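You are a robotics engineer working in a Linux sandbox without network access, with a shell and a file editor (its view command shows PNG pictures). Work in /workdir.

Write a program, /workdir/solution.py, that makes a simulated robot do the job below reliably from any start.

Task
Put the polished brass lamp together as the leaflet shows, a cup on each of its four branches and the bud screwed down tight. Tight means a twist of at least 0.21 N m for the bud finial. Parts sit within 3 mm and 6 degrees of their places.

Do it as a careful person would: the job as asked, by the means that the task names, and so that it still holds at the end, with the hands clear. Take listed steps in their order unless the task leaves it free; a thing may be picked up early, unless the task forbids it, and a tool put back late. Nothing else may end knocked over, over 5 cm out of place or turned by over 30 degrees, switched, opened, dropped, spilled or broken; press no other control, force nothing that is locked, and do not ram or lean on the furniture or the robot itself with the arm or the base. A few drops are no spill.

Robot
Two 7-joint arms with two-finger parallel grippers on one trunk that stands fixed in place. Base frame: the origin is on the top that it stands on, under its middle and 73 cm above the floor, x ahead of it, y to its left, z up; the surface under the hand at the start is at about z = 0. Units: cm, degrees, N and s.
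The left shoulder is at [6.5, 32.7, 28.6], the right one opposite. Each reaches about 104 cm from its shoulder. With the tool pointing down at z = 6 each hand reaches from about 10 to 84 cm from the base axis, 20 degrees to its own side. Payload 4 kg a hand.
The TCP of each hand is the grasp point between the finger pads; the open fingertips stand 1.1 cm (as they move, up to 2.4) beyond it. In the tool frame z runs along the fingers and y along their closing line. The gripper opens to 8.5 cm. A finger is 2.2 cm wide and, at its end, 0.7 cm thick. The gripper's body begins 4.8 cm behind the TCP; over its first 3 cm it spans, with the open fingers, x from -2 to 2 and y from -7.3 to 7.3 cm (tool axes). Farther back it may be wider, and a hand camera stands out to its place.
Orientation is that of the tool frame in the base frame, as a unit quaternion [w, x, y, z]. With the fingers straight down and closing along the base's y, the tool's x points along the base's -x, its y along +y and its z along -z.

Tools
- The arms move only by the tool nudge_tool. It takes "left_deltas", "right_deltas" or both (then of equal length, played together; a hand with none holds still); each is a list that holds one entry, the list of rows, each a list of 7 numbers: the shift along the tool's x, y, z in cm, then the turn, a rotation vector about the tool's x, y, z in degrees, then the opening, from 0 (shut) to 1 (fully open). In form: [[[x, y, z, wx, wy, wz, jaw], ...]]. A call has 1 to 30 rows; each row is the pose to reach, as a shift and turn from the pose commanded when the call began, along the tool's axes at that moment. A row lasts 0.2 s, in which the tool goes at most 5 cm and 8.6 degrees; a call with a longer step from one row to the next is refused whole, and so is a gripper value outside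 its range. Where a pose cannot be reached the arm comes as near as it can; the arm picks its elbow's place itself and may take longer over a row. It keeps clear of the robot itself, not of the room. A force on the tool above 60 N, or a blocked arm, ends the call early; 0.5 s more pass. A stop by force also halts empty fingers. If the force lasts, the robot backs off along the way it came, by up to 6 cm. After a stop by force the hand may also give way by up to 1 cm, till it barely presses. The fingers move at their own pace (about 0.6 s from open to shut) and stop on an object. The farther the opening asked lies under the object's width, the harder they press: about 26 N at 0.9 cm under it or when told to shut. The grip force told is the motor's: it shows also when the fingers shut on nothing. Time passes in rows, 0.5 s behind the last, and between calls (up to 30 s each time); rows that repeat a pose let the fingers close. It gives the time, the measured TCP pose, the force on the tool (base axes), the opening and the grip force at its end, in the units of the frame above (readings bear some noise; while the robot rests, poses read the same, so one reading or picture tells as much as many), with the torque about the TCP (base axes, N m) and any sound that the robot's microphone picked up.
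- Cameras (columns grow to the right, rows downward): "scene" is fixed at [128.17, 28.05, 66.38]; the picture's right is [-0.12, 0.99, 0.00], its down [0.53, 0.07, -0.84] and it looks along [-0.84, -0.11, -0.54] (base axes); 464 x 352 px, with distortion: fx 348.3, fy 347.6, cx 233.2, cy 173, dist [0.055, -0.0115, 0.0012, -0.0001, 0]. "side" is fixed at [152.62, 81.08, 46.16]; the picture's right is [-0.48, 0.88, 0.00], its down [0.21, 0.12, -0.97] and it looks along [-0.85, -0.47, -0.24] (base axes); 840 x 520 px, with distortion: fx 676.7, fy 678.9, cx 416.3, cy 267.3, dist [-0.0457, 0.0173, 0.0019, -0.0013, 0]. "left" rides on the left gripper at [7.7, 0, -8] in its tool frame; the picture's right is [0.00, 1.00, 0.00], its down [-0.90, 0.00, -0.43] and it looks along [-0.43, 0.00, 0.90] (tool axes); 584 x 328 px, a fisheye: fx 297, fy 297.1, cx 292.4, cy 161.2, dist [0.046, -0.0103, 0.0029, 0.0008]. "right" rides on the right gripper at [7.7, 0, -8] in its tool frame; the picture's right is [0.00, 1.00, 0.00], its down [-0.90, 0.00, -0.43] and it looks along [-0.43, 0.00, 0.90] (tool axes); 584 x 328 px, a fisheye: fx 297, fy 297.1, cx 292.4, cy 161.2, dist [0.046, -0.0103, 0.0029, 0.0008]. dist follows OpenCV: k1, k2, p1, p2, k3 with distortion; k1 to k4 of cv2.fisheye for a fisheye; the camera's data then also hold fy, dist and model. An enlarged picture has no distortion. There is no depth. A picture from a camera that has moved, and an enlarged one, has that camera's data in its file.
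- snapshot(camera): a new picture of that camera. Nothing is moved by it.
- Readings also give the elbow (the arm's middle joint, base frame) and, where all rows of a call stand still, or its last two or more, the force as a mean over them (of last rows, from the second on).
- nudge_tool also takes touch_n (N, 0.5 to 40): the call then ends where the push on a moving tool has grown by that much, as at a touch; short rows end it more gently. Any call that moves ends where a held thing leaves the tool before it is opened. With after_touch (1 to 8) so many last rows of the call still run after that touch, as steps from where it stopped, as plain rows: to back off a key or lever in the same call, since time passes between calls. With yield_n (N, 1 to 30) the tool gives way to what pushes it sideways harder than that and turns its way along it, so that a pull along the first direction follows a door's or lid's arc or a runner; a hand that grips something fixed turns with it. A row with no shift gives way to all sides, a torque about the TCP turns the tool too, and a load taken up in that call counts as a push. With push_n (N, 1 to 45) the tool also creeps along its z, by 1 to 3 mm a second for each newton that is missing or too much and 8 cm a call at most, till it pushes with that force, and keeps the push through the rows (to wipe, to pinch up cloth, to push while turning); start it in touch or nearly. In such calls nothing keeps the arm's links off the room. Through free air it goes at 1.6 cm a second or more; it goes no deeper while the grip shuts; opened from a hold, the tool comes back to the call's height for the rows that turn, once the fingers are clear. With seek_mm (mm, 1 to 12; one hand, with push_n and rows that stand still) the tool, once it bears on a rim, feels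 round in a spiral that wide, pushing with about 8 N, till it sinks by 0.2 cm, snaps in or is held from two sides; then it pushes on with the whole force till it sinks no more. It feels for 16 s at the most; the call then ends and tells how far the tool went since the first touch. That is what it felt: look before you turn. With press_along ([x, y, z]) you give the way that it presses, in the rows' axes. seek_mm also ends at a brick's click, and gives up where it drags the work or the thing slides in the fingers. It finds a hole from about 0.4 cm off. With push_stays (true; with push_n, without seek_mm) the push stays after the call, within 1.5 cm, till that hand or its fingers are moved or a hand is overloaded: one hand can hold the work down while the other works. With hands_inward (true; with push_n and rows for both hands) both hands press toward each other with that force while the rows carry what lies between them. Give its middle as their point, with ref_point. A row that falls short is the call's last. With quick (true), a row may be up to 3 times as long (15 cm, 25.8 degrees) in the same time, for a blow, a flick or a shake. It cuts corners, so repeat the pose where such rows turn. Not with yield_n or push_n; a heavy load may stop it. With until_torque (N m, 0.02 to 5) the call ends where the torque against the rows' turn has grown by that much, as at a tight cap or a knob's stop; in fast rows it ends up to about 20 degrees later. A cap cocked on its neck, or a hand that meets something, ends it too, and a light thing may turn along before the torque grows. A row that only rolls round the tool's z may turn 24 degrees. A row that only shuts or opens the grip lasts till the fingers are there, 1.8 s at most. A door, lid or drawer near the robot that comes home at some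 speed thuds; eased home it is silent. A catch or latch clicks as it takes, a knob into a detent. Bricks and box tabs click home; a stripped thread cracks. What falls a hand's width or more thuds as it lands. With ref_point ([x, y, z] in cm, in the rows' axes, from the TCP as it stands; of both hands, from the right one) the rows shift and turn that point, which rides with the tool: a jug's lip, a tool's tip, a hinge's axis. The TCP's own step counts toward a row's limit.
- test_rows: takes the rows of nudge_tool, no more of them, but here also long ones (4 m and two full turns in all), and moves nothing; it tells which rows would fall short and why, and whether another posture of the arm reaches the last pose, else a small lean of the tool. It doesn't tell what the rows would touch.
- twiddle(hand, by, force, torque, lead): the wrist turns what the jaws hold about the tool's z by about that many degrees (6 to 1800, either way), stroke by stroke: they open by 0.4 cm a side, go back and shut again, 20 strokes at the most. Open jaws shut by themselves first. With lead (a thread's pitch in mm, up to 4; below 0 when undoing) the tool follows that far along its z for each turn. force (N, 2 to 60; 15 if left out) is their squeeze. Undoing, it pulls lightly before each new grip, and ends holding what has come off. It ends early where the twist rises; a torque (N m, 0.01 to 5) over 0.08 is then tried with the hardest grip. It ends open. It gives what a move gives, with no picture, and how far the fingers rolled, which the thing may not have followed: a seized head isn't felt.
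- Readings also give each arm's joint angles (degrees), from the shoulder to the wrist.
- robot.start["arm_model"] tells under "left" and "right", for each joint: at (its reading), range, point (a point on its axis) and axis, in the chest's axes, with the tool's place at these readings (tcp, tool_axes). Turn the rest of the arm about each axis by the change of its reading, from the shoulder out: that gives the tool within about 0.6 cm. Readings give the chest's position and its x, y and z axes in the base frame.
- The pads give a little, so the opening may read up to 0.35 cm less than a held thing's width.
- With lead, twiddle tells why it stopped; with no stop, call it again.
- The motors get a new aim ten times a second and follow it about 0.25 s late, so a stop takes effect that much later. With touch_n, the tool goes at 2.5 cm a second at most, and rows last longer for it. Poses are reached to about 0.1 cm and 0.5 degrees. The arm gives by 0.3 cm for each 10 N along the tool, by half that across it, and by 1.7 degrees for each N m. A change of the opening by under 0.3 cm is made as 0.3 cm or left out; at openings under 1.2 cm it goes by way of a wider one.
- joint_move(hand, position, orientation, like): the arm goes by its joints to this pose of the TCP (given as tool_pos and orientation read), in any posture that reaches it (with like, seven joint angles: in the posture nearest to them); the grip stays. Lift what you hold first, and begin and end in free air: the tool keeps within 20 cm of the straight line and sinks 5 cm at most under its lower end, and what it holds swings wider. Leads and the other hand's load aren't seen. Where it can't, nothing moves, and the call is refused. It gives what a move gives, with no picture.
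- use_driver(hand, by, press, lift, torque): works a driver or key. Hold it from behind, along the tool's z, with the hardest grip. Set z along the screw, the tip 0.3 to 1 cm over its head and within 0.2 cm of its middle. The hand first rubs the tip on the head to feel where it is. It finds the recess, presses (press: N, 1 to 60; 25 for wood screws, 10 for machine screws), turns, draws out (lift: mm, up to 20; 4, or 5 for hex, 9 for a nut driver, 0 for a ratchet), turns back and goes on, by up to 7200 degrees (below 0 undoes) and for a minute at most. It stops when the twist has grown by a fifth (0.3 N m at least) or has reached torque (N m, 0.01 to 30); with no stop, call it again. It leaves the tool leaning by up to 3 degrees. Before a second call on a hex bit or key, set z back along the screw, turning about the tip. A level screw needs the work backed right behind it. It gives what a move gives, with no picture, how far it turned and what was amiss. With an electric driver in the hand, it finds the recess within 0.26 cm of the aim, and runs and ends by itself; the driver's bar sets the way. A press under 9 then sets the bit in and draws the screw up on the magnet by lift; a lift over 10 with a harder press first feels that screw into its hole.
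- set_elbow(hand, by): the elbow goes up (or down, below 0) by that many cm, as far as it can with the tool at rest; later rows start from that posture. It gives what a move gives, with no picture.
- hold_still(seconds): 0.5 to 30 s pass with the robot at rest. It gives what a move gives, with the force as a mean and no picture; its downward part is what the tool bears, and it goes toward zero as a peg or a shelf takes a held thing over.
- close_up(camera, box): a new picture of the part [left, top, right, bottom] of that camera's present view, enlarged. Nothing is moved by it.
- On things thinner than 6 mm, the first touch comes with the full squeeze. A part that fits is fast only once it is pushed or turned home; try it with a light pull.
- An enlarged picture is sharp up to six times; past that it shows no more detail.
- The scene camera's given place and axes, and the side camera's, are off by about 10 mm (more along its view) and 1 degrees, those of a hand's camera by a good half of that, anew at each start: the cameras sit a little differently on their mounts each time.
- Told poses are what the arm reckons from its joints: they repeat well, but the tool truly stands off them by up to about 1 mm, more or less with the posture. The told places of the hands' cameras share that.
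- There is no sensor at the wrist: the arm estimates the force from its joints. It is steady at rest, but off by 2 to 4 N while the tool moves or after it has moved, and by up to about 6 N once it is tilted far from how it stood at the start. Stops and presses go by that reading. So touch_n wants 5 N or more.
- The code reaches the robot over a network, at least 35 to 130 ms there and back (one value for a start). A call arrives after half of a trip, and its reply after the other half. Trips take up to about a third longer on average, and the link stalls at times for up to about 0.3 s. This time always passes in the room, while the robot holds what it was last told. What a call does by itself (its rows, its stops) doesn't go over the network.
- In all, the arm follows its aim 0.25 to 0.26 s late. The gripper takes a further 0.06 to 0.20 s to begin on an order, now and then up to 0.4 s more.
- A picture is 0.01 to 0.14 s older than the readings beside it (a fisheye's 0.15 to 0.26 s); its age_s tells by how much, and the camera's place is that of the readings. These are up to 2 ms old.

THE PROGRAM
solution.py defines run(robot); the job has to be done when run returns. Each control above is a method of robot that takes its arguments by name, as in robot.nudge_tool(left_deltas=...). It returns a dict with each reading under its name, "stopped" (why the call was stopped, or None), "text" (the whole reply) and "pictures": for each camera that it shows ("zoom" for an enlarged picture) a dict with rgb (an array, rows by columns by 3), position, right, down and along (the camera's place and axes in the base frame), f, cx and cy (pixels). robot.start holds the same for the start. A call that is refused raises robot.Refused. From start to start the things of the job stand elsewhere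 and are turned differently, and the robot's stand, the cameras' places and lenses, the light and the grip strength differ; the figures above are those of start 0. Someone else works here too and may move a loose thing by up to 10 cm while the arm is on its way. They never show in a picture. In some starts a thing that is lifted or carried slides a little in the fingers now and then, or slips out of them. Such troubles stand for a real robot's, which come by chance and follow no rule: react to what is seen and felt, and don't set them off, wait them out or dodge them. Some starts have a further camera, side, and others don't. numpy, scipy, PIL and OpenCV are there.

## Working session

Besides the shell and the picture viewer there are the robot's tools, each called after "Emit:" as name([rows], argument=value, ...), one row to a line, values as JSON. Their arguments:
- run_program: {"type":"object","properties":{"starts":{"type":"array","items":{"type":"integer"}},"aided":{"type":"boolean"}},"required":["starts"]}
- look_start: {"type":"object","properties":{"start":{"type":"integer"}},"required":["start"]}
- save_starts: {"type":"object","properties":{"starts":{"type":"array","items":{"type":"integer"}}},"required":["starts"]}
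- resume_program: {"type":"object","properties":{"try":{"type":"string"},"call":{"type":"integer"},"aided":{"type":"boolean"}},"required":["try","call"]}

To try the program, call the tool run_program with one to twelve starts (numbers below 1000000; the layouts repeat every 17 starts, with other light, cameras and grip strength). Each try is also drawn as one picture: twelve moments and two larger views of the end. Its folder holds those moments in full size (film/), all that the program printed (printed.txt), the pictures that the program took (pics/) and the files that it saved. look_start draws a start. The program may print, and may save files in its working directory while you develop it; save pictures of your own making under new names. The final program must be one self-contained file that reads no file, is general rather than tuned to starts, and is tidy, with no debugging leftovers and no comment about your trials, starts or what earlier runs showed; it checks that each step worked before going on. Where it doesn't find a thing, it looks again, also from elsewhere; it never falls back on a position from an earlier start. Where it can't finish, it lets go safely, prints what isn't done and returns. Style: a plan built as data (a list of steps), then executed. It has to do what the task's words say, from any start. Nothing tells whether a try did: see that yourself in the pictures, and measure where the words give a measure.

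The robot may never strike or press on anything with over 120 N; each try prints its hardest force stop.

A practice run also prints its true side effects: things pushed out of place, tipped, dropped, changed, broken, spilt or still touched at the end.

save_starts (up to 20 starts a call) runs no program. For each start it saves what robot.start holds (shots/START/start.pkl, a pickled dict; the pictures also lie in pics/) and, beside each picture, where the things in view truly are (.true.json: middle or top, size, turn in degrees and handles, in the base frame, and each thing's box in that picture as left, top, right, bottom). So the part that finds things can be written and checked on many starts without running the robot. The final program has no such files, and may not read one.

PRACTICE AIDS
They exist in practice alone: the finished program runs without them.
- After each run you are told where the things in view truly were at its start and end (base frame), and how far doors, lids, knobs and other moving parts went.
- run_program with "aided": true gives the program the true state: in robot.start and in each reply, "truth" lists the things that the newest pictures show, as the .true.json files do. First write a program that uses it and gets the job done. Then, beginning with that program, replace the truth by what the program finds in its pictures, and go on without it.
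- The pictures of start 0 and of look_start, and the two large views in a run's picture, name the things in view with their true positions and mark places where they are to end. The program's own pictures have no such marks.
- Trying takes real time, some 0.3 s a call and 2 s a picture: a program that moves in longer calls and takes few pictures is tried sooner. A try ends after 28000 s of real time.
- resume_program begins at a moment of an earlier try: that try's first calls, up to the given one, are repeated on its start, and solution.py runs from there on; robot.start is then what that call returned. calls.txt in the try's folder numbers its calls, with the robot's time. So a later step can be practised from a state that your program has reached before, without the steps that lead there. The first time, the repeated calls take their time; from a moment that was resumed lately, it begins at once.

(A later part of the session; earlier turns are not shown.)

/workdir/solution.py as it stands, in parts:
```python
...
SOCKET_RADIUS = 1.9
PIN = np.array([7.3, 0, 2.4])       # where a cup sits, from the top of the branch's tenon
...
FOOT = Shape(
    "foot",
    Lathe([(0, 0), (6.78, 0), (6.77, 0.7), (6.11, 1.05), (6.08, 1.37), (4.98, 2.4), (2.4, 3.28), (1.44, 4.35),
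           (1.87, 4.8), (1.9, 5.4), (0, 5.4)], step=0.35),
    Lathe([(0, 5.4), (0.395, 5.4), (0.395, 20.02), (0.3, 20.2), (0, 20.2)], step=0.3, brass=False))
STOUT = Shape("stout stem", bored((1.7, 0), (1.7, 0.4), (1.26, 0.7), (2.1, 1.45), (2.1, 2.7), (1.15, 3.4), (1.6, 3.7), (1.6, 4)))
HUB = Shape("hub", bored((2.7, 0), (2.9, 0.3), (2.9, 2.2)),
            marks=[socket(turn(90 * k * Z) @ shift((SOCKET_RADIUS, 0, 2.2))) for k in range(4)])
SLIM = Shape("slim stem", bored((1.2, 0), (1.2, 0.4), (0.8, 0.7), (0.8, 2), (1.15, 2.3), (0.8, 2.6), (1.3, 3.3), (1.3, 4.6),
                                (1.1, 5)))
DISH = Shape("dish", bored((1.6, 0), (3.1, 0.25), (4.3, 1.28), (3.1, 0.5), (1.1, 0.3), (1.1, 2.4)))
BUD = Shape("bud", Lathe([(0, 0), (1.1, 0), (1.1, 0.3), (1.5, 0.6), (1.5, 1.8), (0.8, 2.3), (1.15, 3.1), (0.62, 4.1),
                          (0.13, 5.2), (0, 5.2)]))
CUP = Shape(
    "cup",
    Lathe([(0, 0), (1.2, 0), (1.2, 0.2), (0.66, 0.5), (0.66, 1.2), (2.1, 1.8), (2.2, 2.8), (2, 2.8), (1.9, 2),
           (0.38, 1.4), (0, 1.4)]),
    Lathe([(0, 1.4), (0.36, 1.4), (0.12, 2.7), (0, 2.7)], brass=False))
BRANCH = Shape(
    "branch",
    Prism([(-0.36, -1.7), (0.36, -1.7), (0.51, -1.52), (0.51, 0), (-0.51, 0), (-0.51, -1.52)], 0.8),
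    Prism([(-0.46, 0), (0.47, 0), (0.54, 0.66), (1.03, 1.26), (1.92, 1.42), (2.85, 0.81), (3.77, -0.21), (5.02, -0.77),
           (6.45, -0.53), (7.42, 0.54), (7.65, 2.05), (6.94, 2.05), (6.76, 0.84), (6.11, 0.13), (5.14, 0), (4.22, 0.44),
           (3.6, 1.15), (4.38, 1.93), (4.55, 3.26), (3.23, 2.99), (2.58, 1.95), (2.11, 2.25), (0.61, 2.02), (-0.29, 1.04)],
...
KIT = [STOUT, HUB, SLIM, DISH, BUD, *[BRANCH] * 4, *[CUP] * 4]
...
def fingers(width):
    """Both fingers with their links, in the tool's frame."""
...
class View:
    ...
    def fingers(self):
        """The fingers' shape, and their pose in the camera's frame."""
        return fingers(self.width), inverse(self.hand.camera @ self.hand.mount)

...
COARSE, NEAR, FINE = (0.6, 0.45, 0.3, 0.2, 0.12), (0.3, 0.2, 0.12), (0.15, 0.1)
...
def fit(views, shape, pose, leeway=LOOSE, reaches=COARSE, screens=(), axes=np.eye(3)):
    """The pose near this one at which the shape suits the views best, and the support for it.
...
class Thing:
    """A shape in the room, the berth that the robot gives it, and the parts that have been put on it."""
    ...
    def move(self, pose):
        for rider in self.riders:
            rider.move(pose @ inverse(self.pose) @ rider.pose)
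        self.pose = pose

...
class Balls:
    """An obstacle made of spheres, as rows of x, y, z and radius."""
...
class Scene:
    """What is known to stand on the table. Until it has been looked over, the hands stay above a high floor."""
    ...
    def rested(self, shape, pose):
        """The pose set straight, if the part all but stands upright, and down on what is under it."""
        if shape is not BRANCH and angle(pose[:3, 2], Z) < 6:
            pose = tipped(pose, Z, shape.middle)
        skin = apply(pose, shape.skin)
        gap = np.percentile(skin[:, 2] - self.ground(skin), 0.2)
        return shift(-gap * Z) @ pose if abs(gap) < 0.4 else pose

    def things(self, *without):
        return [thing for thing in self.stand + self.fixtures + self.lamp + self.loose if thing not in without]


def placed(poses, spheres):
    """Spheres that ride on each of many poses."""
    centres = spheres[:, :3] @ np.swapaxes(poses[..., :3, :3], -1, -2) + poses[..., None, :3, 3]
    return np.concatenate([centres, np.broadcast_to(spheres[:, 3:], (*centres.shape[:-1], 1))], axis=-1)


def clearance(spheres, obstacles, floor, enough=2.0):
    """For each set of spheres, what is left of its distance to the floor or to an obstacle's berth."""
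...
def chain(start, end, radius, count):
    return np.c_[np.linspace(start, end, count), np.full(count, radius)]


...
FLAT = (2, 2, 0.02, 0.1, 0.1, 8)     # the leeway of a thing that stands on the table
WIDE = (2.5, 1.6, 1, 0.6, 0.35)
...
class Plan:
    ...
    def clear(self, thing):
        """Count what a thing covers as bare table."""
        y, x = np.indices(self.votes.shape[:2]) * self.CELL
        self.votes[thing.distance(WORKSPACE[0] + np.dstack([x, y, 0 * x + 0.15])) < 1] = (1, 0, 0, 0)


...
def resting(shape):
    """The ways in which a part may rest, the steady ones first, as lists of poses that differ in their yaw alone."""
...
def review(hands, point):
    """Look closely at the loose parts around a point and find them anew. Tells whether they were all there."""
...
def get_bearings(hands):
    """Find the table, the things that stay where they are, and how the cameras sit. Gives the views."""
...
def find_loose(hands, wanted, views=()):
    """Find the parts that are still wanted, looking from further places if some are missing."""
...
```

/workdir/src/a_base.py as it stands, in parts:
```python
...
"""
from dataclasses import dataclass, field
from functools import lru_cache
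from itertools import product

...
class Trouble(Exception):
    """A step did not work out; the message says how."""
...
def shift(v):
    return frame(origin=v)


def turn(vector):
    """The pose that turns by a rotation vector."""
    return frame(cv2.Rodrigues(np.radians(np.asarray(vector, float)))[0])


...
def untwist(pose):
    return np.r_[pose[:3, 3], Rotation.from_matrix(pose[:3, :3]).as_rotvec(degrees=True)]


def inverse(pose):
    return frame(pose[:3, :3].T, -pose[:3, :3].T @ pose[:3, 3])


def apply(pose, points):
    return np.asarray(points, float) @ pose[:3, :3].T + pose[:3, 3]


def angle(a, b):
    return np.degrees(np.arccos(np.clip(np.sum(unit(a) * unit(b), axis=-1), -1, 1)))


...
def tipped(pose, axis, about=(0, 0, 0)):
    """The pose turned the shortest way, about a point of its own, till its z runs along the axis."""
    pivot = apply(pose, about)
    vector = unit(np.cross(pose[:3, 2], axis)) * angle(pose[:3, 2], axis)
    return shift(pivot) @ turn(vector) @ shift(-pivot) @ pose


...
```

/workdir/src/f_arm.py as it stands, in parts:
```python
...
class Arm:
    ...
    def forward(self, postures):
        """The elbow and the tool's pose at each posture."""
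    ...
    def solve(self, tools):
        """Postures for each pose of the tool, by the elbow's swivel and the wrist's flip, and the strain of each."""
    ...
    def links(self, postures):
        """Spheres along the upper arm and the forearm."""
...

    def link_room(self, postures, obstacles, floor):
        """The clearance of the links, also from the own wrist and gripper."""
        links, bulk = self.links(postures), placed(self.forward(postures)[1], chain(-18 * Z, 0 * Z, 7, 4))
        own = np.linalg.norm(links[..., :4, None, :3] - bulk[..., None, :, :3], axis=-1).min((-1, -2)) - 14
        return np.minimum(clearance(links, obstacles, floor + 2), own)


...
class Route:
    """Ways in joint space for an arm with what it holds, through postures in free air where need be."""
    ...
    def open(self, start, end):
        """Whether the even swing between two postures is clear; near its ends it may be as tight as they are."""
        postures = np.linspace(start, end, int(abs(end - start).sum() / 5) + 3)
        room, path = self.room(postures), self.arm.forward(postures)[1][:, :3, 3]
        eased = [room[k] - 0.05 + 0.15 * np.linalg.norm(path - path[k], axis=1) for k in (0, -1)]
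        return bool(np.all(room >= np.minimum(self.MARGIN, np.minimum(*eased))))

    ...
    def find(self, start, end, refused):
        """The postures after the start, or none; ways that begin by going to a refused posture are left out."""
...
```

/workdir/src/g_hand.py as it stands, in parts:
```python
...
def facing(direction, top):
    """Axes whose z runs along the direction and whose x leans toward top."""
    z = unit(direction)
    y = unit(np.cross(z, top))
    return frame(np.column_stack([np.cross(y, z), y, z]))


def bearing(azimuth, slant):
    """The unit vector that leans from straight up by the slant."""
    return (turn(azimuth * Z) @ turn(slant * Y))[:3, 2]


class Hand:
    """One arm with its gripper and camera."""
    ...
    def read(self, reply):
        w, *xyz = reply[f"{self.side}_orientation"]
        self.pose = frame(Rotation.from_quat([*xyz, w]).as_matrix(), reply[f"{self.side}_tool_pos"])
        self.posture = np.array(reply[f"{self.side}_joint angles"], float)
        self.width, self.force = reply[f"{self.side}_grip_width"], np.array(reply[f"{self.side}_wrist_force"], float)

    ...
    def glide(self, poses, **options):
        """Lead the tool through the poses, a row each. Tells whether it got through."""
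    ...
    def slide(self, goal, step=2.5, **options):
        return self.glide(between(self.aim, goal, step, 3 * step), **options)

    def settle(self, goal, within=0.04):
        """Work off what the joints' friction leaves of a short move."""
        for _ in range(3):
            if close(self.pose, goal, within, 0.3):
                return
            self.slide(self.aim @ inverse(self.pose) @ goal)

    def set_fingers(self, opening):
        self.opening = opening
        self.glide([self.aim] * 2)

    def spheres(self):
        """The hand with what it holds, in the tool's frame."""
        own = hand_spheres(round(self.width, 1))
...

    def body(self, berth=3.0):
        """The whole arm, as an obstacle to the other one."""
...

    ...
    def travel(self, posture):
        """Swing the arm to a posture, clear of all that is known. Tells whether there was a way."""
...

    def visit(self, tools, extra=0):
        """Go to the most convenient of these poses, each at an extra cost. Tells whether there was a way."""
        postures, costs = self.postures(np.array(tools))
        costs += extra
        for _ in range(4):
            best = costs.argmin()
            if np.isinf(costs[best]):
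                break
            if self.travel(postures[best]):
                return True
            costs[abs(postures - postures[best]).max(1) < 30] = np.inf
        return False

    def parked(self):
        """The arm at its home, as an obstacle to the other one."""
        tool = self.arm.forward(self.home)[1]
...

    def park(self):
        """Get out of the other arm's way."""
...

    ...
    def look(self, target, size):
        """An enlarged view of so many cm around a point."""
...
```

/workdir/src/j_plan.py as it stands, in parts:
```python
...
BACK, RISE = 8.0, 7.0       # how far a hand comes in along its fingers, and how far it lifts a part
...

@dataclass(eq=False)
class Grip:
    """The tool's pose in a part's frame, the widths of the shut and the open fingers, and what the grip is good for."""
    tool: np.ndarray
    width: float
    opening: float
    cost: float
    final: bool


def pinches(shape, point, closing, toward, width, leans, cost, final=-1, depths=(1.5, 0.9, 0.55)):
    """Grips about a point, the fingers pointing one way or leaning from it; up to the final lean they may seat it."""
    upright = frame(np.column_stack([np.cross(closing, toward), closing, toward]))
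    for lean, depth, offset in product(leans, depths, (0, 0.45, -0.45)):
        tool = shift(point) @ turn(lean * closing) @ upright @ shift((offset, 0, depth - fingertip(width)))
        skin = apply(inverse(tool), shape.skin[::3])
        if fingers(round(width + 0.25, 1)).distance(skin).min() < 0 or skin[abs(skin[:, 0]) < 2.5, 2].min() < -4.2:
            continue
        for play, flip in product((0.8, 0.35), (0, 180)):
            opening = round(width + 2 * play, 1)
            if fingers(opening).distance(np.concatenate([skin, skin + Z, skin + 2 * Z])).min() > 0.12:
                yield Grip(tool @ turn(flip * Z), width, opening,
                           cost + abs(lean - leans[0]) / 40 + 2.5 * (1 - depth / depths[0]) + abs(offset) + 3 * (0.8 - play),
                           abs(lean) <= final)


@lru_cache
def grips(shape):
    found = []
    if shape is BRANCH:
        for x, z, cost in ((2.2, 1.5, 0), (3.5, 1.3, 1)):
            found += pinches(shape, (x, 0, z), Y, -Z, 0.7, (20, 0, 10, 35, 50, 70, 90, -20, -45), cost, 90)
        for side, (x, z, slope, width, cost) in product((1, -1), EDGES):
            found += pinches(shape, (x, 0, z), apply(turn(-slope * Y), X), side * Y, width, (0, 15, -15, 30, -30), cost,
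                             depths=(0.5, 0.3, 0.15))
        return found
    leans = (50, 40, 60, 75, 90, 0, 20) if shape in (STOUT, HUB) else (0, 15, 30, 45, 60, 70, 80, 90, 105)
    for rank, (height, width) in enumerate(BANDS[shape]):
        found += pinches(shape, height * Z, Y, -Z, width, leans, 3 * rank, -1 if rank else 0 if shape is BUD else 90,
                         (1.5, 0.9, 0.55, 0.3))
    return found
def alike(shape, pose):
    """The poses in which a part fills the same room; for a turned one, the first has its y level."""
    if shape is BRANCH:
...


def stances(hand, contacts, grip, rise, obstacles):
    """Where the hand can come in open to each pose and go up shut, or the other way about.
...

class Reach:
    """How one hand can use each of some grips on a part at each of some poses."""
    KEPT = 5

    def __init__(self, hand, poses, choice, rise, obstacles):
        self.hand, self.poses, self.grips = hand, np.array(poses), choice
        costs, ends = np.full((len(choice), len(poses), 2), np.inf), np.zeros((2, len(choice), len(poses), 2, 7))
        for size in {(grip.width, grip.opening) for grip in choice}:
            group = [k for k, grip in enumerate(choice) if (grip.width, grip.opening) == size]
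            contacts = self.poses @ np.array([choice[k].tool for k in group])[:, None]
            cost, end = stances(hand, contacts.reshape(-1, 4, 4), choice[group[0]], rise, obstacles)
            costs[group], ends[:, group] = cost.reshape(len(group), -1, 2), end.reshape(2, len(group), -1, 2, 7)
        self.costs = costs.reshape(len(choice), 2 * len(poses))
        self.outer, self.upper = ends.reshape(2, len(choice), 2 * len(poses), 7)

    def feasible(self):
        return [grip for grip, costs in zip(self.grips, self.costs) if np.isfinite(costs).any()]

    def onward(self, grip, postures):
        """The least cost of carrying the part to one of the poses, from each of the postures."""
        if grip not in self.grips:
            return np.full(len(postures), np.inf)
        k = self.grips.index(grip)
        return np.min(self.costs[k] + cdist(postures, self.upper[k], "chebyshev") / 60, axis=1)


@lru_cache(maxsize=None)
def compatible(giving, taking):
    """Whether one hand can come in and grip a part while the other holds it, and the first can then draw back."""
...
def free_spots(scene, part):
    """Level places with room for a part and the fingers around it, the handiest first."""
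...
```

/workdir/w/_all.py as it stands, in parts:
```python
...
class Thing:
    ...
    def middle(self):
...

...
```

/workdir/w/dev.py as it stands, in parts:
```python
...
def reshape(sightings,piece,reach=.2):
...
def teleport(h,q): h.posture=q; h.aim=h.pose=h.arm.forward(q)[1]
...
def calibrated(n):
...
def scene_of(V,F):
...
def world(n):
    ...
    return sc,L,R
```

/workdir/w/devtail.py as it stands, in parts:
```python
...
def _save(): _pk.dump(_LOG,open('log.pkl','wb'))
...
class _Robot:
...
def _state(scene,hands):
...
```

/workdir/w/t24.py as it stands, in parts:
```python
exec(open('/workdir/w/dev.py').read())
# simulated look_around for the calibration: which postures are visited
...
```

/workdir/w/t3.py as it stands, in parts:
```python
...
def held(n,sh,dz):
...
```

```bash
cd /workdir; python - <<'EOF'
p='src/j_plan.py'; s=open(p).read()
old=s[s.index('class Reach:'):s.index('@lru_cache(maxsize=None)\ndef compatible')]
new='''@dataclass
class Stance:
    """One way for a hand to use a grip: the part's pose, and the arm's postures behind the grip and above it."""
    hand: Hand
    grip: Grip
    pose: np.ndarray
    outer: np.ndarray
    upper: np.ndarray
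    cost: float

    @property
    def contact(self):
        return self.pose @ self.grip.tool


class Reach:
    """How a hand can use each of some grips on a part at each of some poses, with either flip of its wrist."""

    def __init__(self, hand, poses, choice, rise, without=None):
        obstacles = [*hand.scene.things(without, hand.held, hand.other.held), hand.other.parked()]
        self.hand, self.poses, self.grips = hand, np.array(poses), list(choice)
        costs, ends = np.full((len(choice), len(poses), 2), np.inf), np.zeros((2, len(choice), len(poses), 2, 7))
        for size in {(grip.width, grip.opening) for grip in choice}:
            group = [k for k, grip in enumerate(choice) if (grip.width, grip.opening) == size]
            contacts = self.poses @ np.array([choice[k].tool for k in group])[:, None]
            cost, end = stances(hand, contacts.reshape(-1, 4, 4), choice[group[0]], rise, obstacles)
            costs[group], ends[:, group] = cost.reshape(len(group), -1, 2), end.reshape(2, len(group), -1, 2, 7)
        self.costs = costs.reshape(len(choice), 2 * len(poses))
        self.outer, self.upper = ends.reshape(2, len(choice), 2 * len(poses), 7)

    def feasible(self):
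        return [grip for grip, costs in zip(self.grips, self.costs) if np.isfinite(costs).any()]

    def onward(self, grip, postures):
        """The least cost of carrying the part to one of the poses, from each of the postures."""
        if grip not in self.grips:
            return np.full(len(postures), np.inf)
        k = self.grips.index(grip)
        return np.min(self.costs[k] + cdist(postures, self.upper[k], "chebyshev") / 60, axis=1)

    def ranked(self, extra=0):
        """The stances, the cheapest first, with extra costs by grip and by pose and flip."""
        costs = self.costs + extra
        for k, n in zip(*np.unravel_index(np.argsort(costs, axis=None), costs.shape)):
            if np.isfinite(costs[k, n]):
                yield Stance(self.hand, self.grips[k], self.poses[n // 2], self.outer[k, n], self.upper[k, n], costs[k, n])

    def nearest(self, extra=0):
        """The stances for the part that the hand holds, with extra costs by pose."""
        return self.ranked(np.repeat(extra + np.zeros(len(self.poses)), 2) + abs(self.upper - self.hand.posture).max(-1) / 60)


'''
s=s.replace(old,new)
s+='''

# ------------------------------------------------------------------------------------------------- planning

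@dataclass
class Seat:
    """Where a kind of part is to sit on a thing, and how far it goes down from where the two first meet."""
    shape: Shape
    base: Thing
    at: np.ndarray
    depth: float

    @property
    def pose(self):
        return tipped(self.base.pose @ self.at, Z, self.depth * Z)

    @property
    def rise(self):
        """The height above the seat at which the part is clear of the rod's top."""
        return FOOT.height + 3.5 - apply(self.pose, self.shape.corners)[:, 2].min()

    def reach(self, hand, choice):
        return Reach(hand, alike(self.shape, self.pose), [grip for grip in choice if grip.final], self.rise)


def takers(giving, seating):
    """The best few grips with which the other hand can take a part over and then seat it."""
    ranked = sorted(seating.feasible(), key=lambda grip: grip.cost + seating.costs[seating.grips.index(grip)].min())
    return list(islice((grip for grip in ranked if compatible(giving, grip)), 6))


def rests(scene, part, ways):
    """Poses in which the part can be left in free places, and the cost of each."""
    poses = [(shift(spot) @ pose, rank / 2) for rank, spot in enumerate(free_spots(scene, part)) for way in ways
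             for pose in (way if part.shape is BRANCH else alike(part.shape, way[0]))]
    return np.array([pose for pose, _ in poses]), np.array([cost for _, cost in poses])


def choose(hands, parts, seat, failed):
    """The part to take next and the stance for it, or none.

    It is best to seat the part with the same grip; else it is passed to the other hand, stood upright, or just
    brought into the open. Grips near the poses of the tool that have failed are put last.
    """
    takings = [(part, Reach(hand, alike(part.shape, part.pose), grips(part.shape), RISE, part))
               for part, hand in product(parts, hands)]
    usable = {hand: list(dict.fromkeys(grip for _, taking in takings if taking.hand is hand for grip in taking.feasible()))
              for hand in hands}
    seating = cache(lambda hand: seat.reach(hand, grips(BRANCH) if seat.shape is BRANCH else usable[hand]))
    standing = cache(lambda hand: Reach(hand, rests(hand.scene, parts[0], resting(seat.shape)[:1])[0][:48], usable[hand], RISE))
    passable = cache(lambda hand, grip: seat.shape is BRANCH and bool(takers(grip, seating(hand.other))))
    tiers = {0: lambda hand, grip, postures: seating(hand).onward(grip, postures),
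             8: lambda hand, grip, postures: 0 if passable(hand, grip) else np.inf,
             12: lambda hand, grip, postures: standing(hand).onward(grip, postures),
             24: lambda hand, grip, postures: 0}
    options = []
    for surcharge, onward in tiers.items():
        if any(stance.cost < surcharge + 3 for _, stance in options):
            break
        for part, taking in takings:
            extra = np.full(taking.costs.shape, np.inf)
            for grip in taking.feasible():
                k, contacts = taking.grips.index(grip), np.repeat(taking.poses @ grip.tool, 2, axis=0)
                extra[k] = surcharge + grip.cost + onward(taking.hand, grip, taking.upper[k]) + sum(
                    6 * (abs(contacts - pose)[:, :3] < (0.4, 0.4, 0.4, 1.5)).all((1, 2)) for pose in failed)
            options += [(part, stance) for stance in islice(taking.ranked(extra), 1)]
    return min(options, key=lambda option: option[1].cost, default=None)


def meetings(giver, seat):
    """Where one hand can hold its part out to the other: pairs of its posture and the taker's stance, best first."""
    taker, scene = giver.other, giver.scene
    seating = seat.reach(taker, grips(seat.shape))
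    choice = takers(giver.grip, seating)
    tools = np.array([shift(spot) @ facing(-bearing(azimuth, slant), X) @ turn(roll * Z) for spot, azimuth, slant, roll
                      in product([(48, 0, 24), (44, 16, 26), (44, -16, 26), (36, 0, 36)], range(0, 360, 30), (25, 50, 75),
                                 range(0, 360, 30))])
    postures, costs = giver.postures(tools, scene.things(giver.held), 3)
    fair = np.flatnonzero(costs < 4)
    if not choice or not len(fair):
        return
    taking = Reach(taker, tools[fair] @ giver.hold, choice, 0, giver.held, apart=False)
    extra = [grip.cost + seating.onward(grip, upper) + np.repeat(costs[fair], 2) for grip, upper in zip(choice, taking.upper)]
    for stance in islice(taking.ranked(extra), 200):
        posture = postures[fair[abs(taking.poses - stance.pose).sum((1, 2)).argmin()]]
        held_out = Balls(giver.arm.bulk(posture), 2)
        if clearance(taker.arm.bulk(np.array([stance.outer, stance.upper])), [held_out], -np.inf).min() > 0:
            yield posture, stance
'''
s=s.replace('''def __init__(self, hand, poses, choice, rise, without=None):
        obstacles = [*hand.scene.things(without, hand.held, hand.other.held), hand.other.parked()]''','''def __init__(self, hand, poses, choice, rise, without=None, alone=True):
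        obstacles = hand.scene.things(without, hand.held, hand.other.held) + [hand.other.parked()] * alone''').replace('apart=False','alone=False')
open(p,'w').write(s)
p='src/a_base.py'; s=open(p).read()
s=s.replace('from dataclasses import dataclass, field\nfrom functools import lru_cache\nfrom itertools import product','from dataclasses import dataclass, field, replace\nfrom functools import cache, lru_cache\nfrom itertools import islice, product')
open(p,'w').write(s)
p='src/f_arm.py'; s=open(p).read()
s=s.replace('''    def link_room(self''','''    def bulk(self, postures):
        """Spheres along the links and the wrist, up to the gripper's body."""
        return np.concatenate([self.links(postures), placed(self.forward(postures)[1], chain(-14 * Z, -31 * Z, 5.5, 4))], axis=-2)

    def link_room(self''')
open(p,'w').write(s)
p='src/g_hand.py'; s=open(p).read()
s=s.replace('''    def visit(self, tools''','''    def reach(self, stances, end):
        """Go to the named end of the first stance, of a few, to which there is a way. Gives that stance, or none."""
        return next((stance for stance in islice(stances, 4) if self.travel(getattr(stance, end))), None)

    def visit(self, tools''')
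open(p,'w').write(s)
EOF
cat > src/k_skills.py <<'EOF'
# --------------------------------------------------------------------------------------------------- skills

SEEN = 0.25                                     # the support from which a thing counts as being where it was fitted
LAID, PINCHED = (0.6, 0.6, 0.15, 3, 3, 12), (0.4, 0.05, 0.4, 1.5, 8, 1.5)      # leeway on the table, and in the fingers


def screens(hand, *without):
    """What may hide a thing from the hand's camera."""
    other = [Thing(fingers(round(hand.other.width, 1)), hand.other.pose)] if hand.other.held else []
    return [thing for thing in hand.scene.things(*without) if thing not in hand.scene.fixtures] + other


def glance(hand, thing):
    return hand.look(thing.middle, 2 * thing.shape.radius + 3)


def follow(hand, thing, views, leeway, reaches=COARSE):
    """Correct where a thing is. Tells whether the views show it there."""
    pose, support = fit(views, thing.shape, thing.pose, leeway, reaches, screens(hand, thing))
    log('      follow', thing.shape.name, untwist(inverse(thing.pose) @ pose).round(2), 'support %.2f' % support, _pp(pose), 'v', views[-1].n)  #DEV
    if support > SEEN:
        thing.move(pose)
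    return support > SEEN


def measure(hand):
    """Find out how the held part sits in the fingers."""
    part = hand.held
    if abs(hand.width - hand.grip.width) > 0.6:
        raise Trouble(f"the {part.shape.name} is not in the fingers")
    view = glance(hand, part)
    pose, support = fit([view], part.shape, part.pose, PINCHED, COARSE, axes=hand.pose[:3, :3])
    log('      measure', part.shape.name, untwist(inverse(hand.pose) @ pose @ inverse(part.pose) @ hand.pose).round(2), 'support %.2f' % support, _pp(pose), 'v', view.n)  #DEV
    if support < SEEN:
        raise Trouble(f"the {part.shape.name} is not seen in the fingers")
    part.pose, hand.hold = pose, inverse(hand.pose) @ pose


def grasp(stance, part, leeway):
    """From behind a part: look, come in, and shut the fingers on it."""
    hand, views = stance.hand, []
    tool = inverse(part.pose) @ stance.contact
    for back in (BACK, 3):
        if back < BACK:
            hand.slide(part.pose @ tool @ shift(-back * Z))
        views.append(glance(hand, part))
        if not follow(hand, part, views, leeway):
            raise Trouble(f"the {part.shape.name} is not where it was")
        if not hand.other.held:
            part.pose = hand.scene.rested(part.shape, part.pose)
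    contact = part.pose @ tool
    hand.slide(contact @ shift(-2.5 * Z))
    if not hand.slide(contact, 0.3, touch_n=8):
        raise Trouble(f"the fingers met something on their way to the {part.shape.name}")
    hand.settle(contact)
    hand.set_fingers(0)
    if abs(hand.width - stance.grip.width) > 0.45:
        hand.set_fingers(stance.grip.opening)
        raise Trouble(f"the fingers missed the {part.shape.name}")
    hand.held, hand.hold, hand.grip = part, inverse(tool), stance.grip


def release(hand):
    """Let go and draw back along the fingers."""
    hand.set_fingers(hand.grip.opening)
    hand.held = None
    hand.slide(hand.aim @ shift(-BACK * Z), 1.5)


def take(stance, part):
    hand = stance.hand
    hand.other.park()
    hand.set_fingers(stance.grip.opening)
    if not hand.travel(stance.outer):
        raise Trouble(f"there is no way to the {part.shape.name}")
    grasp(stance, part, LAID)
    hand.slide(shift(RISE * Z) @ hand.aim, 1.0)
    measure(hand)


def as_held(hand):
    return [replace(hand.grip, tool=inverse(hand.hold))]


def lower(hand, goal, marks, touch=6):
    """Lead the held part straight down past a pose till it touches; slowly about the heights above it that are marked.

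    Gives the height above the pose at which it stopped.
    """
    height, poses = (hand.held.pose - goal)[2, 3], []
    while height > -0.35:
        height -= 0.1 if any(-0.6 < height - mark < 0.6 for mark in marks) else 0.45
        poses.append(shift(height * Z) @ goal @ inverse(hand.hold))
    hand.glide(poses, touch_n=touch)
    return (hand.held.pose - goal)[2, 3]


def set_down(hand, ways):
    """Leave the held part in a free place, in one of these ways of resting. Tells whether there was one."""
    part, (poses, costs) = hand.held, rests(hand.scene, hand.held, ways)
    stance = len(poses) and hand.reach(Reach(hand, poses, as_held(hand), RISE).nearest(costs), "upper")
    if not stance:
        return False
    measure(hand)
    hand.slide(shift(2 * Z) @ stance.pose @ inverse(hand.hold))
    lower(hand, stance.pose, [0])
    release(hand)
    part.pose = stance.pose
    if not follow(hand, part, [glance(hand, part)], LAID):
        raise Trouble(f"the {part.shape.name} did not stay as it was put down")
    return True


def hand_over(giver, seat):
    """Pass the held part to the other hand, in a grip that suits the seat. Tells whether there was a way."""
    taker, part = giver.other, giver.held
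    for posture, stance in islice(meetings(giver, seat), 3):
        if giver.travel(posture):
            measure(giver)
            taker.set_fingers(stance.grip.opening)
            if taker.travel(stance.outer):
                grasp(replace(stance, pose=part.pose), part, (0.3, 0.3, 0.3, 4, 4, 4))
                release(giver)
                giver.park()
                measure(taker)
                return True
    return False


def sight(hand, seat, first):
    """Correct the seat's place, and the held part's, by a look at both."""
    foot, mouth = hand.scene.lamp[0], apply(seat.pose, seat.depth * Z)
    if first and not follow(hand, foot, [hand.look(apply(foot.pose, 8 * Z), 24)], FLAT, WIDE[2:] + NEAR):
        raise Trouble("the lamp is not where it was")
    leeway = {FOOT: (0.2, 0.2, 0.03, 0.2, 0.2, 1), HUB: (0.2, 0.2, 0.05, 0.5, 0.5, 6), BRANCH: (0.3, 0.3, 0.05, 1, 1, 5)}
    if not follow(hand, seat.base, [hand.look(mouth, 10)], leeway[seat.base.shape], NEAR):
        raise Trouble(f"the {seat.base.shape.name} is not where it was")
    measure(hand)


def insert(hand, seat):
    """Carry the held part to its seat and lower it home. Tells whether this grip could reach the seat."""
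    part, seating = hand.held, seat.reach(hand, as_held(hand))
    toward_post = seat.base.pose[:3, 3]
    skew = np.cos(4 * np.radians(angle(seating.poses[:, :3, 0], toward_post * (1, 1, 0)))) + 1
    stance = hand.reach(seating.nearest(3 * skew * (part.shape is HUB)), "upper")
    if not stance:
        return False
    spin = inverse(seat.pose) @ stance.pose

    def above(height):
        return shift((seat.depth + height) * Z) @ seat.pose @ spin @ inverse(hand.hold)

    sight(hand, seat, True)
    for height in (3, 1.5):
        hand.slide(above(height))
        sight(hand, seat, False)
    hand.slide(above(0.7))
    hand.settle(above(0.7))
    short = lower(hand, seat.pose @ spin, [seat.depth, 0])
    log('      short %.2f' % short)  #DEV
    measure(hand)
    return True
EOF
cat > src/l_job.py <<'EOF'
# ------------------------------------------------------------------------------------------------------ job

@dataclass
class Step:
    """Put a part on what an earlier step put in place: at this pose in its frame, from so high above it."""
    name: str
    shape: Shape
    on: str
    at: np.ndarray
    depth: float


def on_rod(name, shape, height):
    return Step(name, shape, "foot", shift(height * Z), FOOT.height - height)


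PLAN = [
    on_rod("stout stem", STOUT, 5.4),
    on_rod("hub", HUB, 9.4),
    *(Step(f"branch {k}", BRANCH, "hub", turn(90 * k * Z) @ shift((SOCKET_RADIUS, 0, 2.2)), 1.7) for k in (1, 2, 3, 4)),
    on_rod("slim stem", SLIM, 11.6),
    on_rod("dish", DISH, 16.6),
    on_rod("bud", BUD, 19.0),
    *(Step(f"cup {k}", CUP, f"branch {k}", shift(PIN), 1.0) for k in (1, 2, 3, 4))]


class Job:
    def __init__(self, robot):
        self.scene = Scene()
        self.hands = left, right = Hand(robot, "left", self.scene), Hand(robot, "right", self.scene)
        left.other, right.other = right, left
        self.built, self.failed = {}, []

    def survey(self):
        find_loose(self.hands, KIT, get_bearings(self.hands))
        self.built["foot"] = self.scene.lamp[0]
        for _ in KIT:
            doubtful = next((part for part in self.scene.loose if not part.sure), None)
            if doubtful:
                review(self.hands, doubtful.middle)
                doubtful.sure = True

    def advance(self, step):
        """Do the next thing that a step needs."""
        seat = Seat(step.shape, self.built[step.on], step.at, step.depth)
        hand = next((hand for hand in self.hands if hand.held), None)
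        if not hand:
            option = choose(self.hands, [part for part in self.scene.loose if part.shape is step.shape], seat, self.failed)
            if not option:
                raise Trouble(f"no {step.shape.name} can be gripped")
            log('   take', option[1].hand.side, _pp(option[0].pose), 'lean %.0f' % angle(option[1].grip.tool[:3, 2], -Z), 'w', option[1].grip.width, 'cost %.1f' % option[1].cost)  #DEV
            return take(option[1], option[0])
        part = hand.held
        if insert(hand, seat):
            release(hand)
            self.scene.loose.remove(part)
            self.scene.lamp.append(part)
            seat.base.riders.append(part)
            self.built[step.name] = part
            follow(hand, part, [glance(hand, part)], (0.2, 0.2, 0.3, 2, 2, 10))
            log('   seated', untwist(inverse(seat.pose) @ part.pose).round(2))  #DEV
        elif not (part.shape is BRANCH and hand_over(hand, seat) or set_down(hand, resting(part.shape)[:1])
                  or set_down(hand, resting(part.shape)[1:2])):
            raise Trouble(f"there is no place for the {part.shape.name}")
EOF
cat > w/build.sh <<'EOF'
#!/bin/bash
# build.sh [experiment file]: development build with logging; build.sh final: the final program
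cd /workdir
if [ "$1" == final ]; then cat src/[a-z]_*.py | grep -v '#DEV$' > solution.py; else cat src/[a-z]_*.py w/devtail.py $1 > solution.py; fi
python -c "import ast;ast.parse(open('/workdir/solution.py').read())" && wc -l solution.py
EOF
cat >> w/dev.py <<'EOF'
def log(*a): print(*a)
def _pp(p): return '(%.2f %.2f %.2f) z[%.2f %.2f %.2f] x[%.2f %.2f %.2f]'%(*p[:3,3],*p[:3,2],*p[:3,0])
EOF
cat > w/t25.py <<'EOF'
exec(open('/workdir/w/dev.py').read())
# dry run of the whole plan with ideal motion
class Sim:
    Refused=KeyError
def simtravel(self,posture):
    stops=Route(self.arm,self.spheres(),self.obstacles(),self.scene.floor).find(self.posture,posture,[])
    for s in stops:
        T[0]+=abs(s-self.posture).max()/21+1.2; teleport(self,s)
        if self.held: self.held.pose=self.pose@self.hold
    if not stops: OUT.append('NOWAY')
    return bool(stops)
def simglide(self,poses,**o):
    if o.get('touch_n')==6: poses=[shift(.35*Z)@poses[-1]]
    for p in poses:
        q,st=self.arm.solve(p[None]); d=abs(q[0]-self.posture).sum(1)+np.where(np.isfinite(st[0]),0,30); self.posture=q[0][d.argmin()]
    self.aim=self.pose=poses[-1]; T[0]+=.2*len(poses)+.5
    if self.held: self.held.pose=self.pose@self.hold
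    return True
def simfingers(self,o): self.opening=o; self.width=o or LASTW[0]
Hand.travel=simtravel; Hand.glide=simglide; Hand.set_fingers=simfingers; Hand.look=lambda *a: None
follow=lambda *a: True; measure=lambda h: None; LASTW=[0]; T=[0]; OUT=[]; log=lambda *a: None
_g=grasp
def grasp(stance,part,l):
    LASTW[0]=stance.grip.width; OUT.append('%s%.0f/%.1f(%.0f)'%(stance.hand.side[0],angle(stance.grip.tool[:3,2],-Z),stance.grip.width,stance.cost)); _g(stance,part,l)
for n in map(int,sys.argv[1:]):
    sc,L,R=world(n); V,_,F=calibrated(n); sc.table=scene_of(V,F).table; del V
    job=Job.__new__(Job); job.scene=sc; job.hands=(L,R); job.built={'foot':sc.lamp[0]}; job.failed=[]; T[0]=0; OUT.clear(); t=time.time()
    for step in PLAN:
        OUT.append('| '+step.name[:3])
        try:
            for k in range(8):
                if step.name not in job.built: job.advance(step)
        except Trouble as e: OUT.append('TROUBLE %s'%e)
        if step.name not in job.built: OUT.append('FAILED'); 
        if step.name not in job.built and step.shape is not BUD: break
    print(n,'cpu %.0f robot %.0f'%(time.time()-t,T[0]),' '.join(OUT),flush=True)
EOF
export OMP_NUM_THREADS=1; (timeout 550 python w/t25.py 0 1 2 3 4 5 2>&1 | tail -12 > /tmp/a.txt) & (timeout 550 python w/t25.py 7 8 9 10 13 14 2>&1 | tail -12 > /tmp/b.txt); wait; cat /tmp/a.txt /tmp/b.txt
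```

```text
0 cpu 48 robot 137 | sto l50/4.2(2) | hub l40/5.8(3) | bra l20/0.7(3) | bra l0/0.7(5) | bra l75/1.0(11) l90/1.0(9) l90/1.0(9) l90/1.0(9) FAILED
1 cpu 10 robot 96 | sto r50/4.2(2) | hub l40/5.8(3) | bra r0/0.7(6) | bra r87/4.1(11) TROUBLE there is no place for the branch FAILED
2 cpu 23 robot 95 | sto l40/4.2(2) | hub l40/5.8(3) | bra l90/1.0(11) l90/1.0(9) l90/1.0(9) l90/1.0(9) FAILED
3 cpu 23 robot 89 | sto l50/4.2(2) | hub l40/5.8(3) | bra l90/1.0(11) l90/1.0(9) l90/1.0(9) l90/1.0(9) FAILED
4 cpu 20 robot 116 | sto r50/4.2(2) | hub r40/5.8(3) | bra r20/0.7(2) | bra r90/1.0(11) l90/1.0(9) l90/1.0(9) l90/1.0(9) FAILED
5 cpu 27 robot 149 | sto r50/4.2(2) | hub r40/5.8(3) | bra r0/0.7(3) | bra r20/0.7(7) | bra l90/4.8(11) l90/1.0(9) l90/1.0(9) l90/1.0(9) FAILED
7 cpu 46 robot 158 | sto l50/4.2(1) | hub r40/5.8(3) | bra l20/0.7(2) | bra r90/1.0(11) l90/1.0(9) l90/1.0(9) l90/1.0(9) FAILED
8 cpu 21 robot 141 | sto r50/4.2(2) | hub r40/5.8(3) | bra r20/0.7(3) | bra r20/0.7(2) | bra r90/1.0(12) l90/1.0(9) l90/1.0(9) l90/1.0(9) FAILED
9 cpu 23 robot 153 | sto l50/4.2(2) | hub r40/5.8(3) | bra l10/0.7(7) | bra r105/1.0(10) l90/1.0(9) l90/1.0(9) l90/1.0(9) FAILED
10 cpu 21 robot 180 | sto r50/4.2(2) | hub r40/5.8(3) | bra l0/0.7(3) | bra r35/0.7(4) | bra r90/1.0(11) l90/1.0(9) l90/1.0(9) l90/1.0(9) FAILED
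13 cpu 22 robot 103 | sto l40/4.2(2) | hub l50/5.8(4) | bra l90/4.8(11) l90/1.0(9) l90/1.0(9) l90/1.0(9) FAILED
14 cpu 30 robot 87 | sto l50/4.2(2) | hub l40/5.8(4) | bra l90/1.0(12) l90/1.0(9) l90/1.0(9) l90/1.0(9) FAILED
```

```bash
cd /workdir; cat > w/e9.py <<'EOF'
import traceback
def run(robot):
    robot=_Robot(robot); job=Job(robot); scene=job.scene; hands=job.hands
    try:
        TAG[0]='survey'; job.survey()
        log('found',[(p.shape.name,p.middle.round(1).tolist(),round(angle(p.pose[:3,2],Z)),p.sure) for p in scene.loose]); log('calls',robot.n)
        _pk.dump(_state(scene,hands),open('state.pkl','wb'))
        for step in PLAN[:8]:
            if step.shape is BRANCH and not any(p.shape is BRANCH and p.pose[2,2]>.9 for p in scene.loose): continue
            TAG[0]=step.name; log('STEP',step.name)
            for k in range(6):
                if step.name not in job.built: job.advance(step)
    except Exception:
        log(traceback.format_exc())
    finally:
        _save(); log('real',_tm.time()-_T0,'cpu',_tm.process_time())
EOF
w/build.sh w/e9.py
```

```text
1828 solution.py
```

Emit:
run_program(starts=[0,8,6])

```text
start 0: the program ran to its end; ended at 281 s after 159 calls; force stops 0; side effects: none; picture: runs/014_start0/film.png
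truly, at the start (base frame, cm): lamp foot middle [32.4, 10.4, 10.1], turned -60.0 degrees; stout lamp stem middle [40.2, 36.6, 2.8], turned -137.0 degrees; branch hub middle [46.6, 26.8, 1.9], turned 115.0 degrees; slim lamp stem middle [54.7, 24.0, 3.3], turned 35.0 degrees; crown dish middle [51.6, 43.2, 2.0], turned 41.0 degrees; lamp branch middle [4.6, -12.8, 2.7], turned -135.0 degrees; lamp branch middle [17.9, -22.5, 1.2], turned -157.0 degrees; lamp branch middle [18.4, -12.0, 2.7], turned -77.0 degrees; lamp branch middle [25.7, -7.9, 1.3], turned 125.0 degrees; wick cup middle [53.3, 31.4, 2.2], turned 41.0 degrees; wick cup middle [59.3, 36.6, 2.2], turned 41.0 degrees; wick cup middle [61.8, 20.1, 1.4], turned -133.0 degrees; wick cup middle [67.1, 32.7, 2.2], turned 55.0 degrees; bud finial middle [48.8, 35.5, 2.0], turned 77.0 degrees; lamp parts board middle [52.0, 32.2, 0.4], turned 41.0 degrees; brass lamp leaflet middle [36.8, 57.4, 13.3], turned 47.0 degrees
truly, at the end (base frame, cm): lamp foot middle [32.4, 10.4, 10.1], turned -60.0 degrees; stout lamp stem middle [32.4, 10.4, 7.4], turned -166.0 degrees; branch hub middle [46.6, 26.8, 1.9], turned 115.0 degrees; slim lamp stem middle [54.7, 24.0, 3.3], turned 35.0 degrees; crown dish middle [51.6, 43.2, 2.0], turned 41.0 degrees; lamp branch middle [4.6, -12.8, 2.7], turned -135.0 degrees; lamp branch middle [17.9, -22.5, 1.2], turned -157.0 degrees; lamp branch middle [18.4, -12.0, 2.7], turned -77.0 degrees; lamp branch middle [25.7, -7.9, 1.3], turned 125.0 degrees; wick cup middle [53.3, 31.4, 2.2], turned 41.0 degrees; wick cup middle [59.3, 36.6, 2.2], turned 41.0 degrees; wick cup middle [61.8, 20.1, 1.4], turned -133.0 degrees; wick cup middle [67.1, 32.7, 2.2], turned 55.0 degrees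; bud finial middle [48.8, 35.5, 2.0], turned 77.0 degrees; lamp parts board middle [52.0, 32.2, 0.4], turned 41.0 degrees; figure board middle [53.7, 36.8, -16.9], turned 45.0 degrees

start 8: the program ran to its end; ended at 468 s after 330 calls; force stops 0; side effects: none; picture: runs/014_start8/film.png
truly, at the start (base frame, cm): lamp foot middle [32.9, -19.7, 10.1], turned 113.0 degrees; stout lamp stem middle [40.0, -36.0, 2.8], turned -90.0 degrees; branch hub middle [31.0, -36.0, 1.9], turned -90.0 degrees; slim lamp stem middle [23.6, -37.3, 3.3], turned 34.0 degrees; crown dish middle [42.0, -53.6, 2.0], turned 49.0 degrees; lamp branch middle [15.6, 22.3, 1.2], turned 25.0 degrees; lamp branch middle [32.2, 16.8, 2.1], turned -65.0 degrees; lamp branch middle [16.3, 9.5, 1.5], turned 70.0 degrees; lamp branch middle [20.8, 1.3, 3.3], turned 172.0 degrees; wick cup middle [29.4, -43.3, 2.2], turned -87.0 degrees; wick cup middle [29.4, -56.7, 2.2], turned 22.0 degrees; wick cup middle [19.0, -50.0, 2.2], turned 39.0 degrees; wick cup middle [13.7, -34.3, 1.7], turned -113.0 degrees; bud finial middle [43.3, -40.6, 2.0], turned 67.0 degrees; brass lamp leaflet middle [60.2, -49.7, 13.3], turned -92.0 degrees; lamp parts board middle [30.5, -45.0, 0.4], turned -90.0 degrees
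truly, at the end (base frame, cm): lamp foot middle [32.9, -19.7, 10.1], turned 113.0 degrees; stout lamp stem middle [32.9, -19.7, 7.4], turned -68.0 degrees; branch hub middle [32.9, -19.7, 10.5], turned -165.0 degrees; slim lamp stem middle [32.9, -19.7, 14.1], turned 66.0 degrees; crown dish middle [32.9, -19.7, 17.8], turned 79.0 degrees; lamp branch middle [15.6, 22.2, 1.2], turned 25.0 degrees; lamp branch middle [38.5, -18.2, 12.3], turned 15.0 degrees; lamp branch middle [16.3, 9.4, 1.5], turned 70.0 degrees; lamp branch middle [31.4, -14.1, 13.0], turned 105.0 degrees; wick cup middle [29.4, -43.3, 2.2], turned -87.0 degrees; wick cup middle [29.4, -56.7, 2.2], turned 22.0 degrees; wick cup middle [19.0, -50.0, 2.2], turned 39.0 degrees; wick cup middle [13.7, -34.3, 1.7], turned -113.0 degrees; bud finial middle [43.3, -40.6, 2.0], turned 67.0 degrees; lamp parts board middle [30.5, -45.0, 0.4], turned -90.0 degrees; branch board middle [22.3, 10.4, 1.3], turned 172.0 degrees

start 6: the program ran to its end; ended at 412 s after 282 calls; force stops 0; side effects: none; picture: runs/014_start6/film.png
truly, at the start (base frame, cm): lamp foot middle [19.8, 4.9, 10.1], turned 175.0 degrees; stout lamp stem middle [41.7, -19.1, 2.8], turned 6.0 degrees; branch hub middle [28.5, -16.9, 1.9], turned -28.0 degrees; slim lamp stem middle [17.6, -17.4, 3.3], turned 158.0 degrees; crown dish middle [37.2, -36.3, 2.0], turned -84.0 degrees; lamp branch middle [33.9, 37.3, 2.1], turned -60.0 degrees; lamp branch middle [21.9, 35.0, 1.5], turned 176.0 degrees; lamp branch middle [18.5, 23.8, 1.5], turned 144.0 degrees; lamp branch middle [26.8, 45.2, 1.1], turned 150.0 degrees; wick cup middle [28.3, -26.9, 2.2], turned -88.0 degrees; wick cup middle [28.5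, -34.9, 2.2], turned -88.0 degrees; wick cup middle [20.3, -27.2, 2.2], turned -88.0 degrees; wick cup middle [20.6, -35.2, 2.2], turned -88.0 degrees; bud finial middle [36.8, -24.2, 3.4], turned -88.0 degrees; brass lamp leaflet middle [57.2, -24.9, 13.3], turned -88.0 degrees; lamp parts board middle [29.8, -26.4, 0.4], turned -88.0 degrees
truly, at the end (base frame, cm): lamp foot middle [19.8, 4.9, 10.1], turned 175.0 degrees; stout lamp stem middle [19.8, 5.0, 7.4], turned 83.0 degrees; branch hub middle [19.9, 5.0, 10.5], turned -33.0 degrees; slim lamp stem middle [19.8, 4.9, 14.1], turned -171.0 degrees; crown dish middle [19.8, 5.0, 17.8], turned -98.0 degrees; lamp branch middle [15.0, 8.1, 12.3], turned 147.0 degrees; lamp branch middle [21.9, 35.0, 1.5], turned 176.0 degrees; lamp branch middle [18.5, 23.8, 1.5], turned 144.0 degrees; lamp branch middle [26.8, 45.2, 1.1], turned 150.0 degrees; wick cup middle [28.3, -26.9, 2.2], turned -88.0 degrees; wick cup middle [28.6, -34.9, 2.2], turned -88.0 degrees; wick cup middle [20.3, -27.2, 2.2], turned -88.0 degrees; wick cup middle [20.6, -35.2, 2.2], turned -88.0 degrees; bud finial middle [36.8, -24.2, 3.4], turned -88.0 degrees; branch board middle [25.0, 29.0, 1.3], turned 180.0 degrees; lamp parts board middle [29.8, -26.4, 0.4], turned -88.0 degrees
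```

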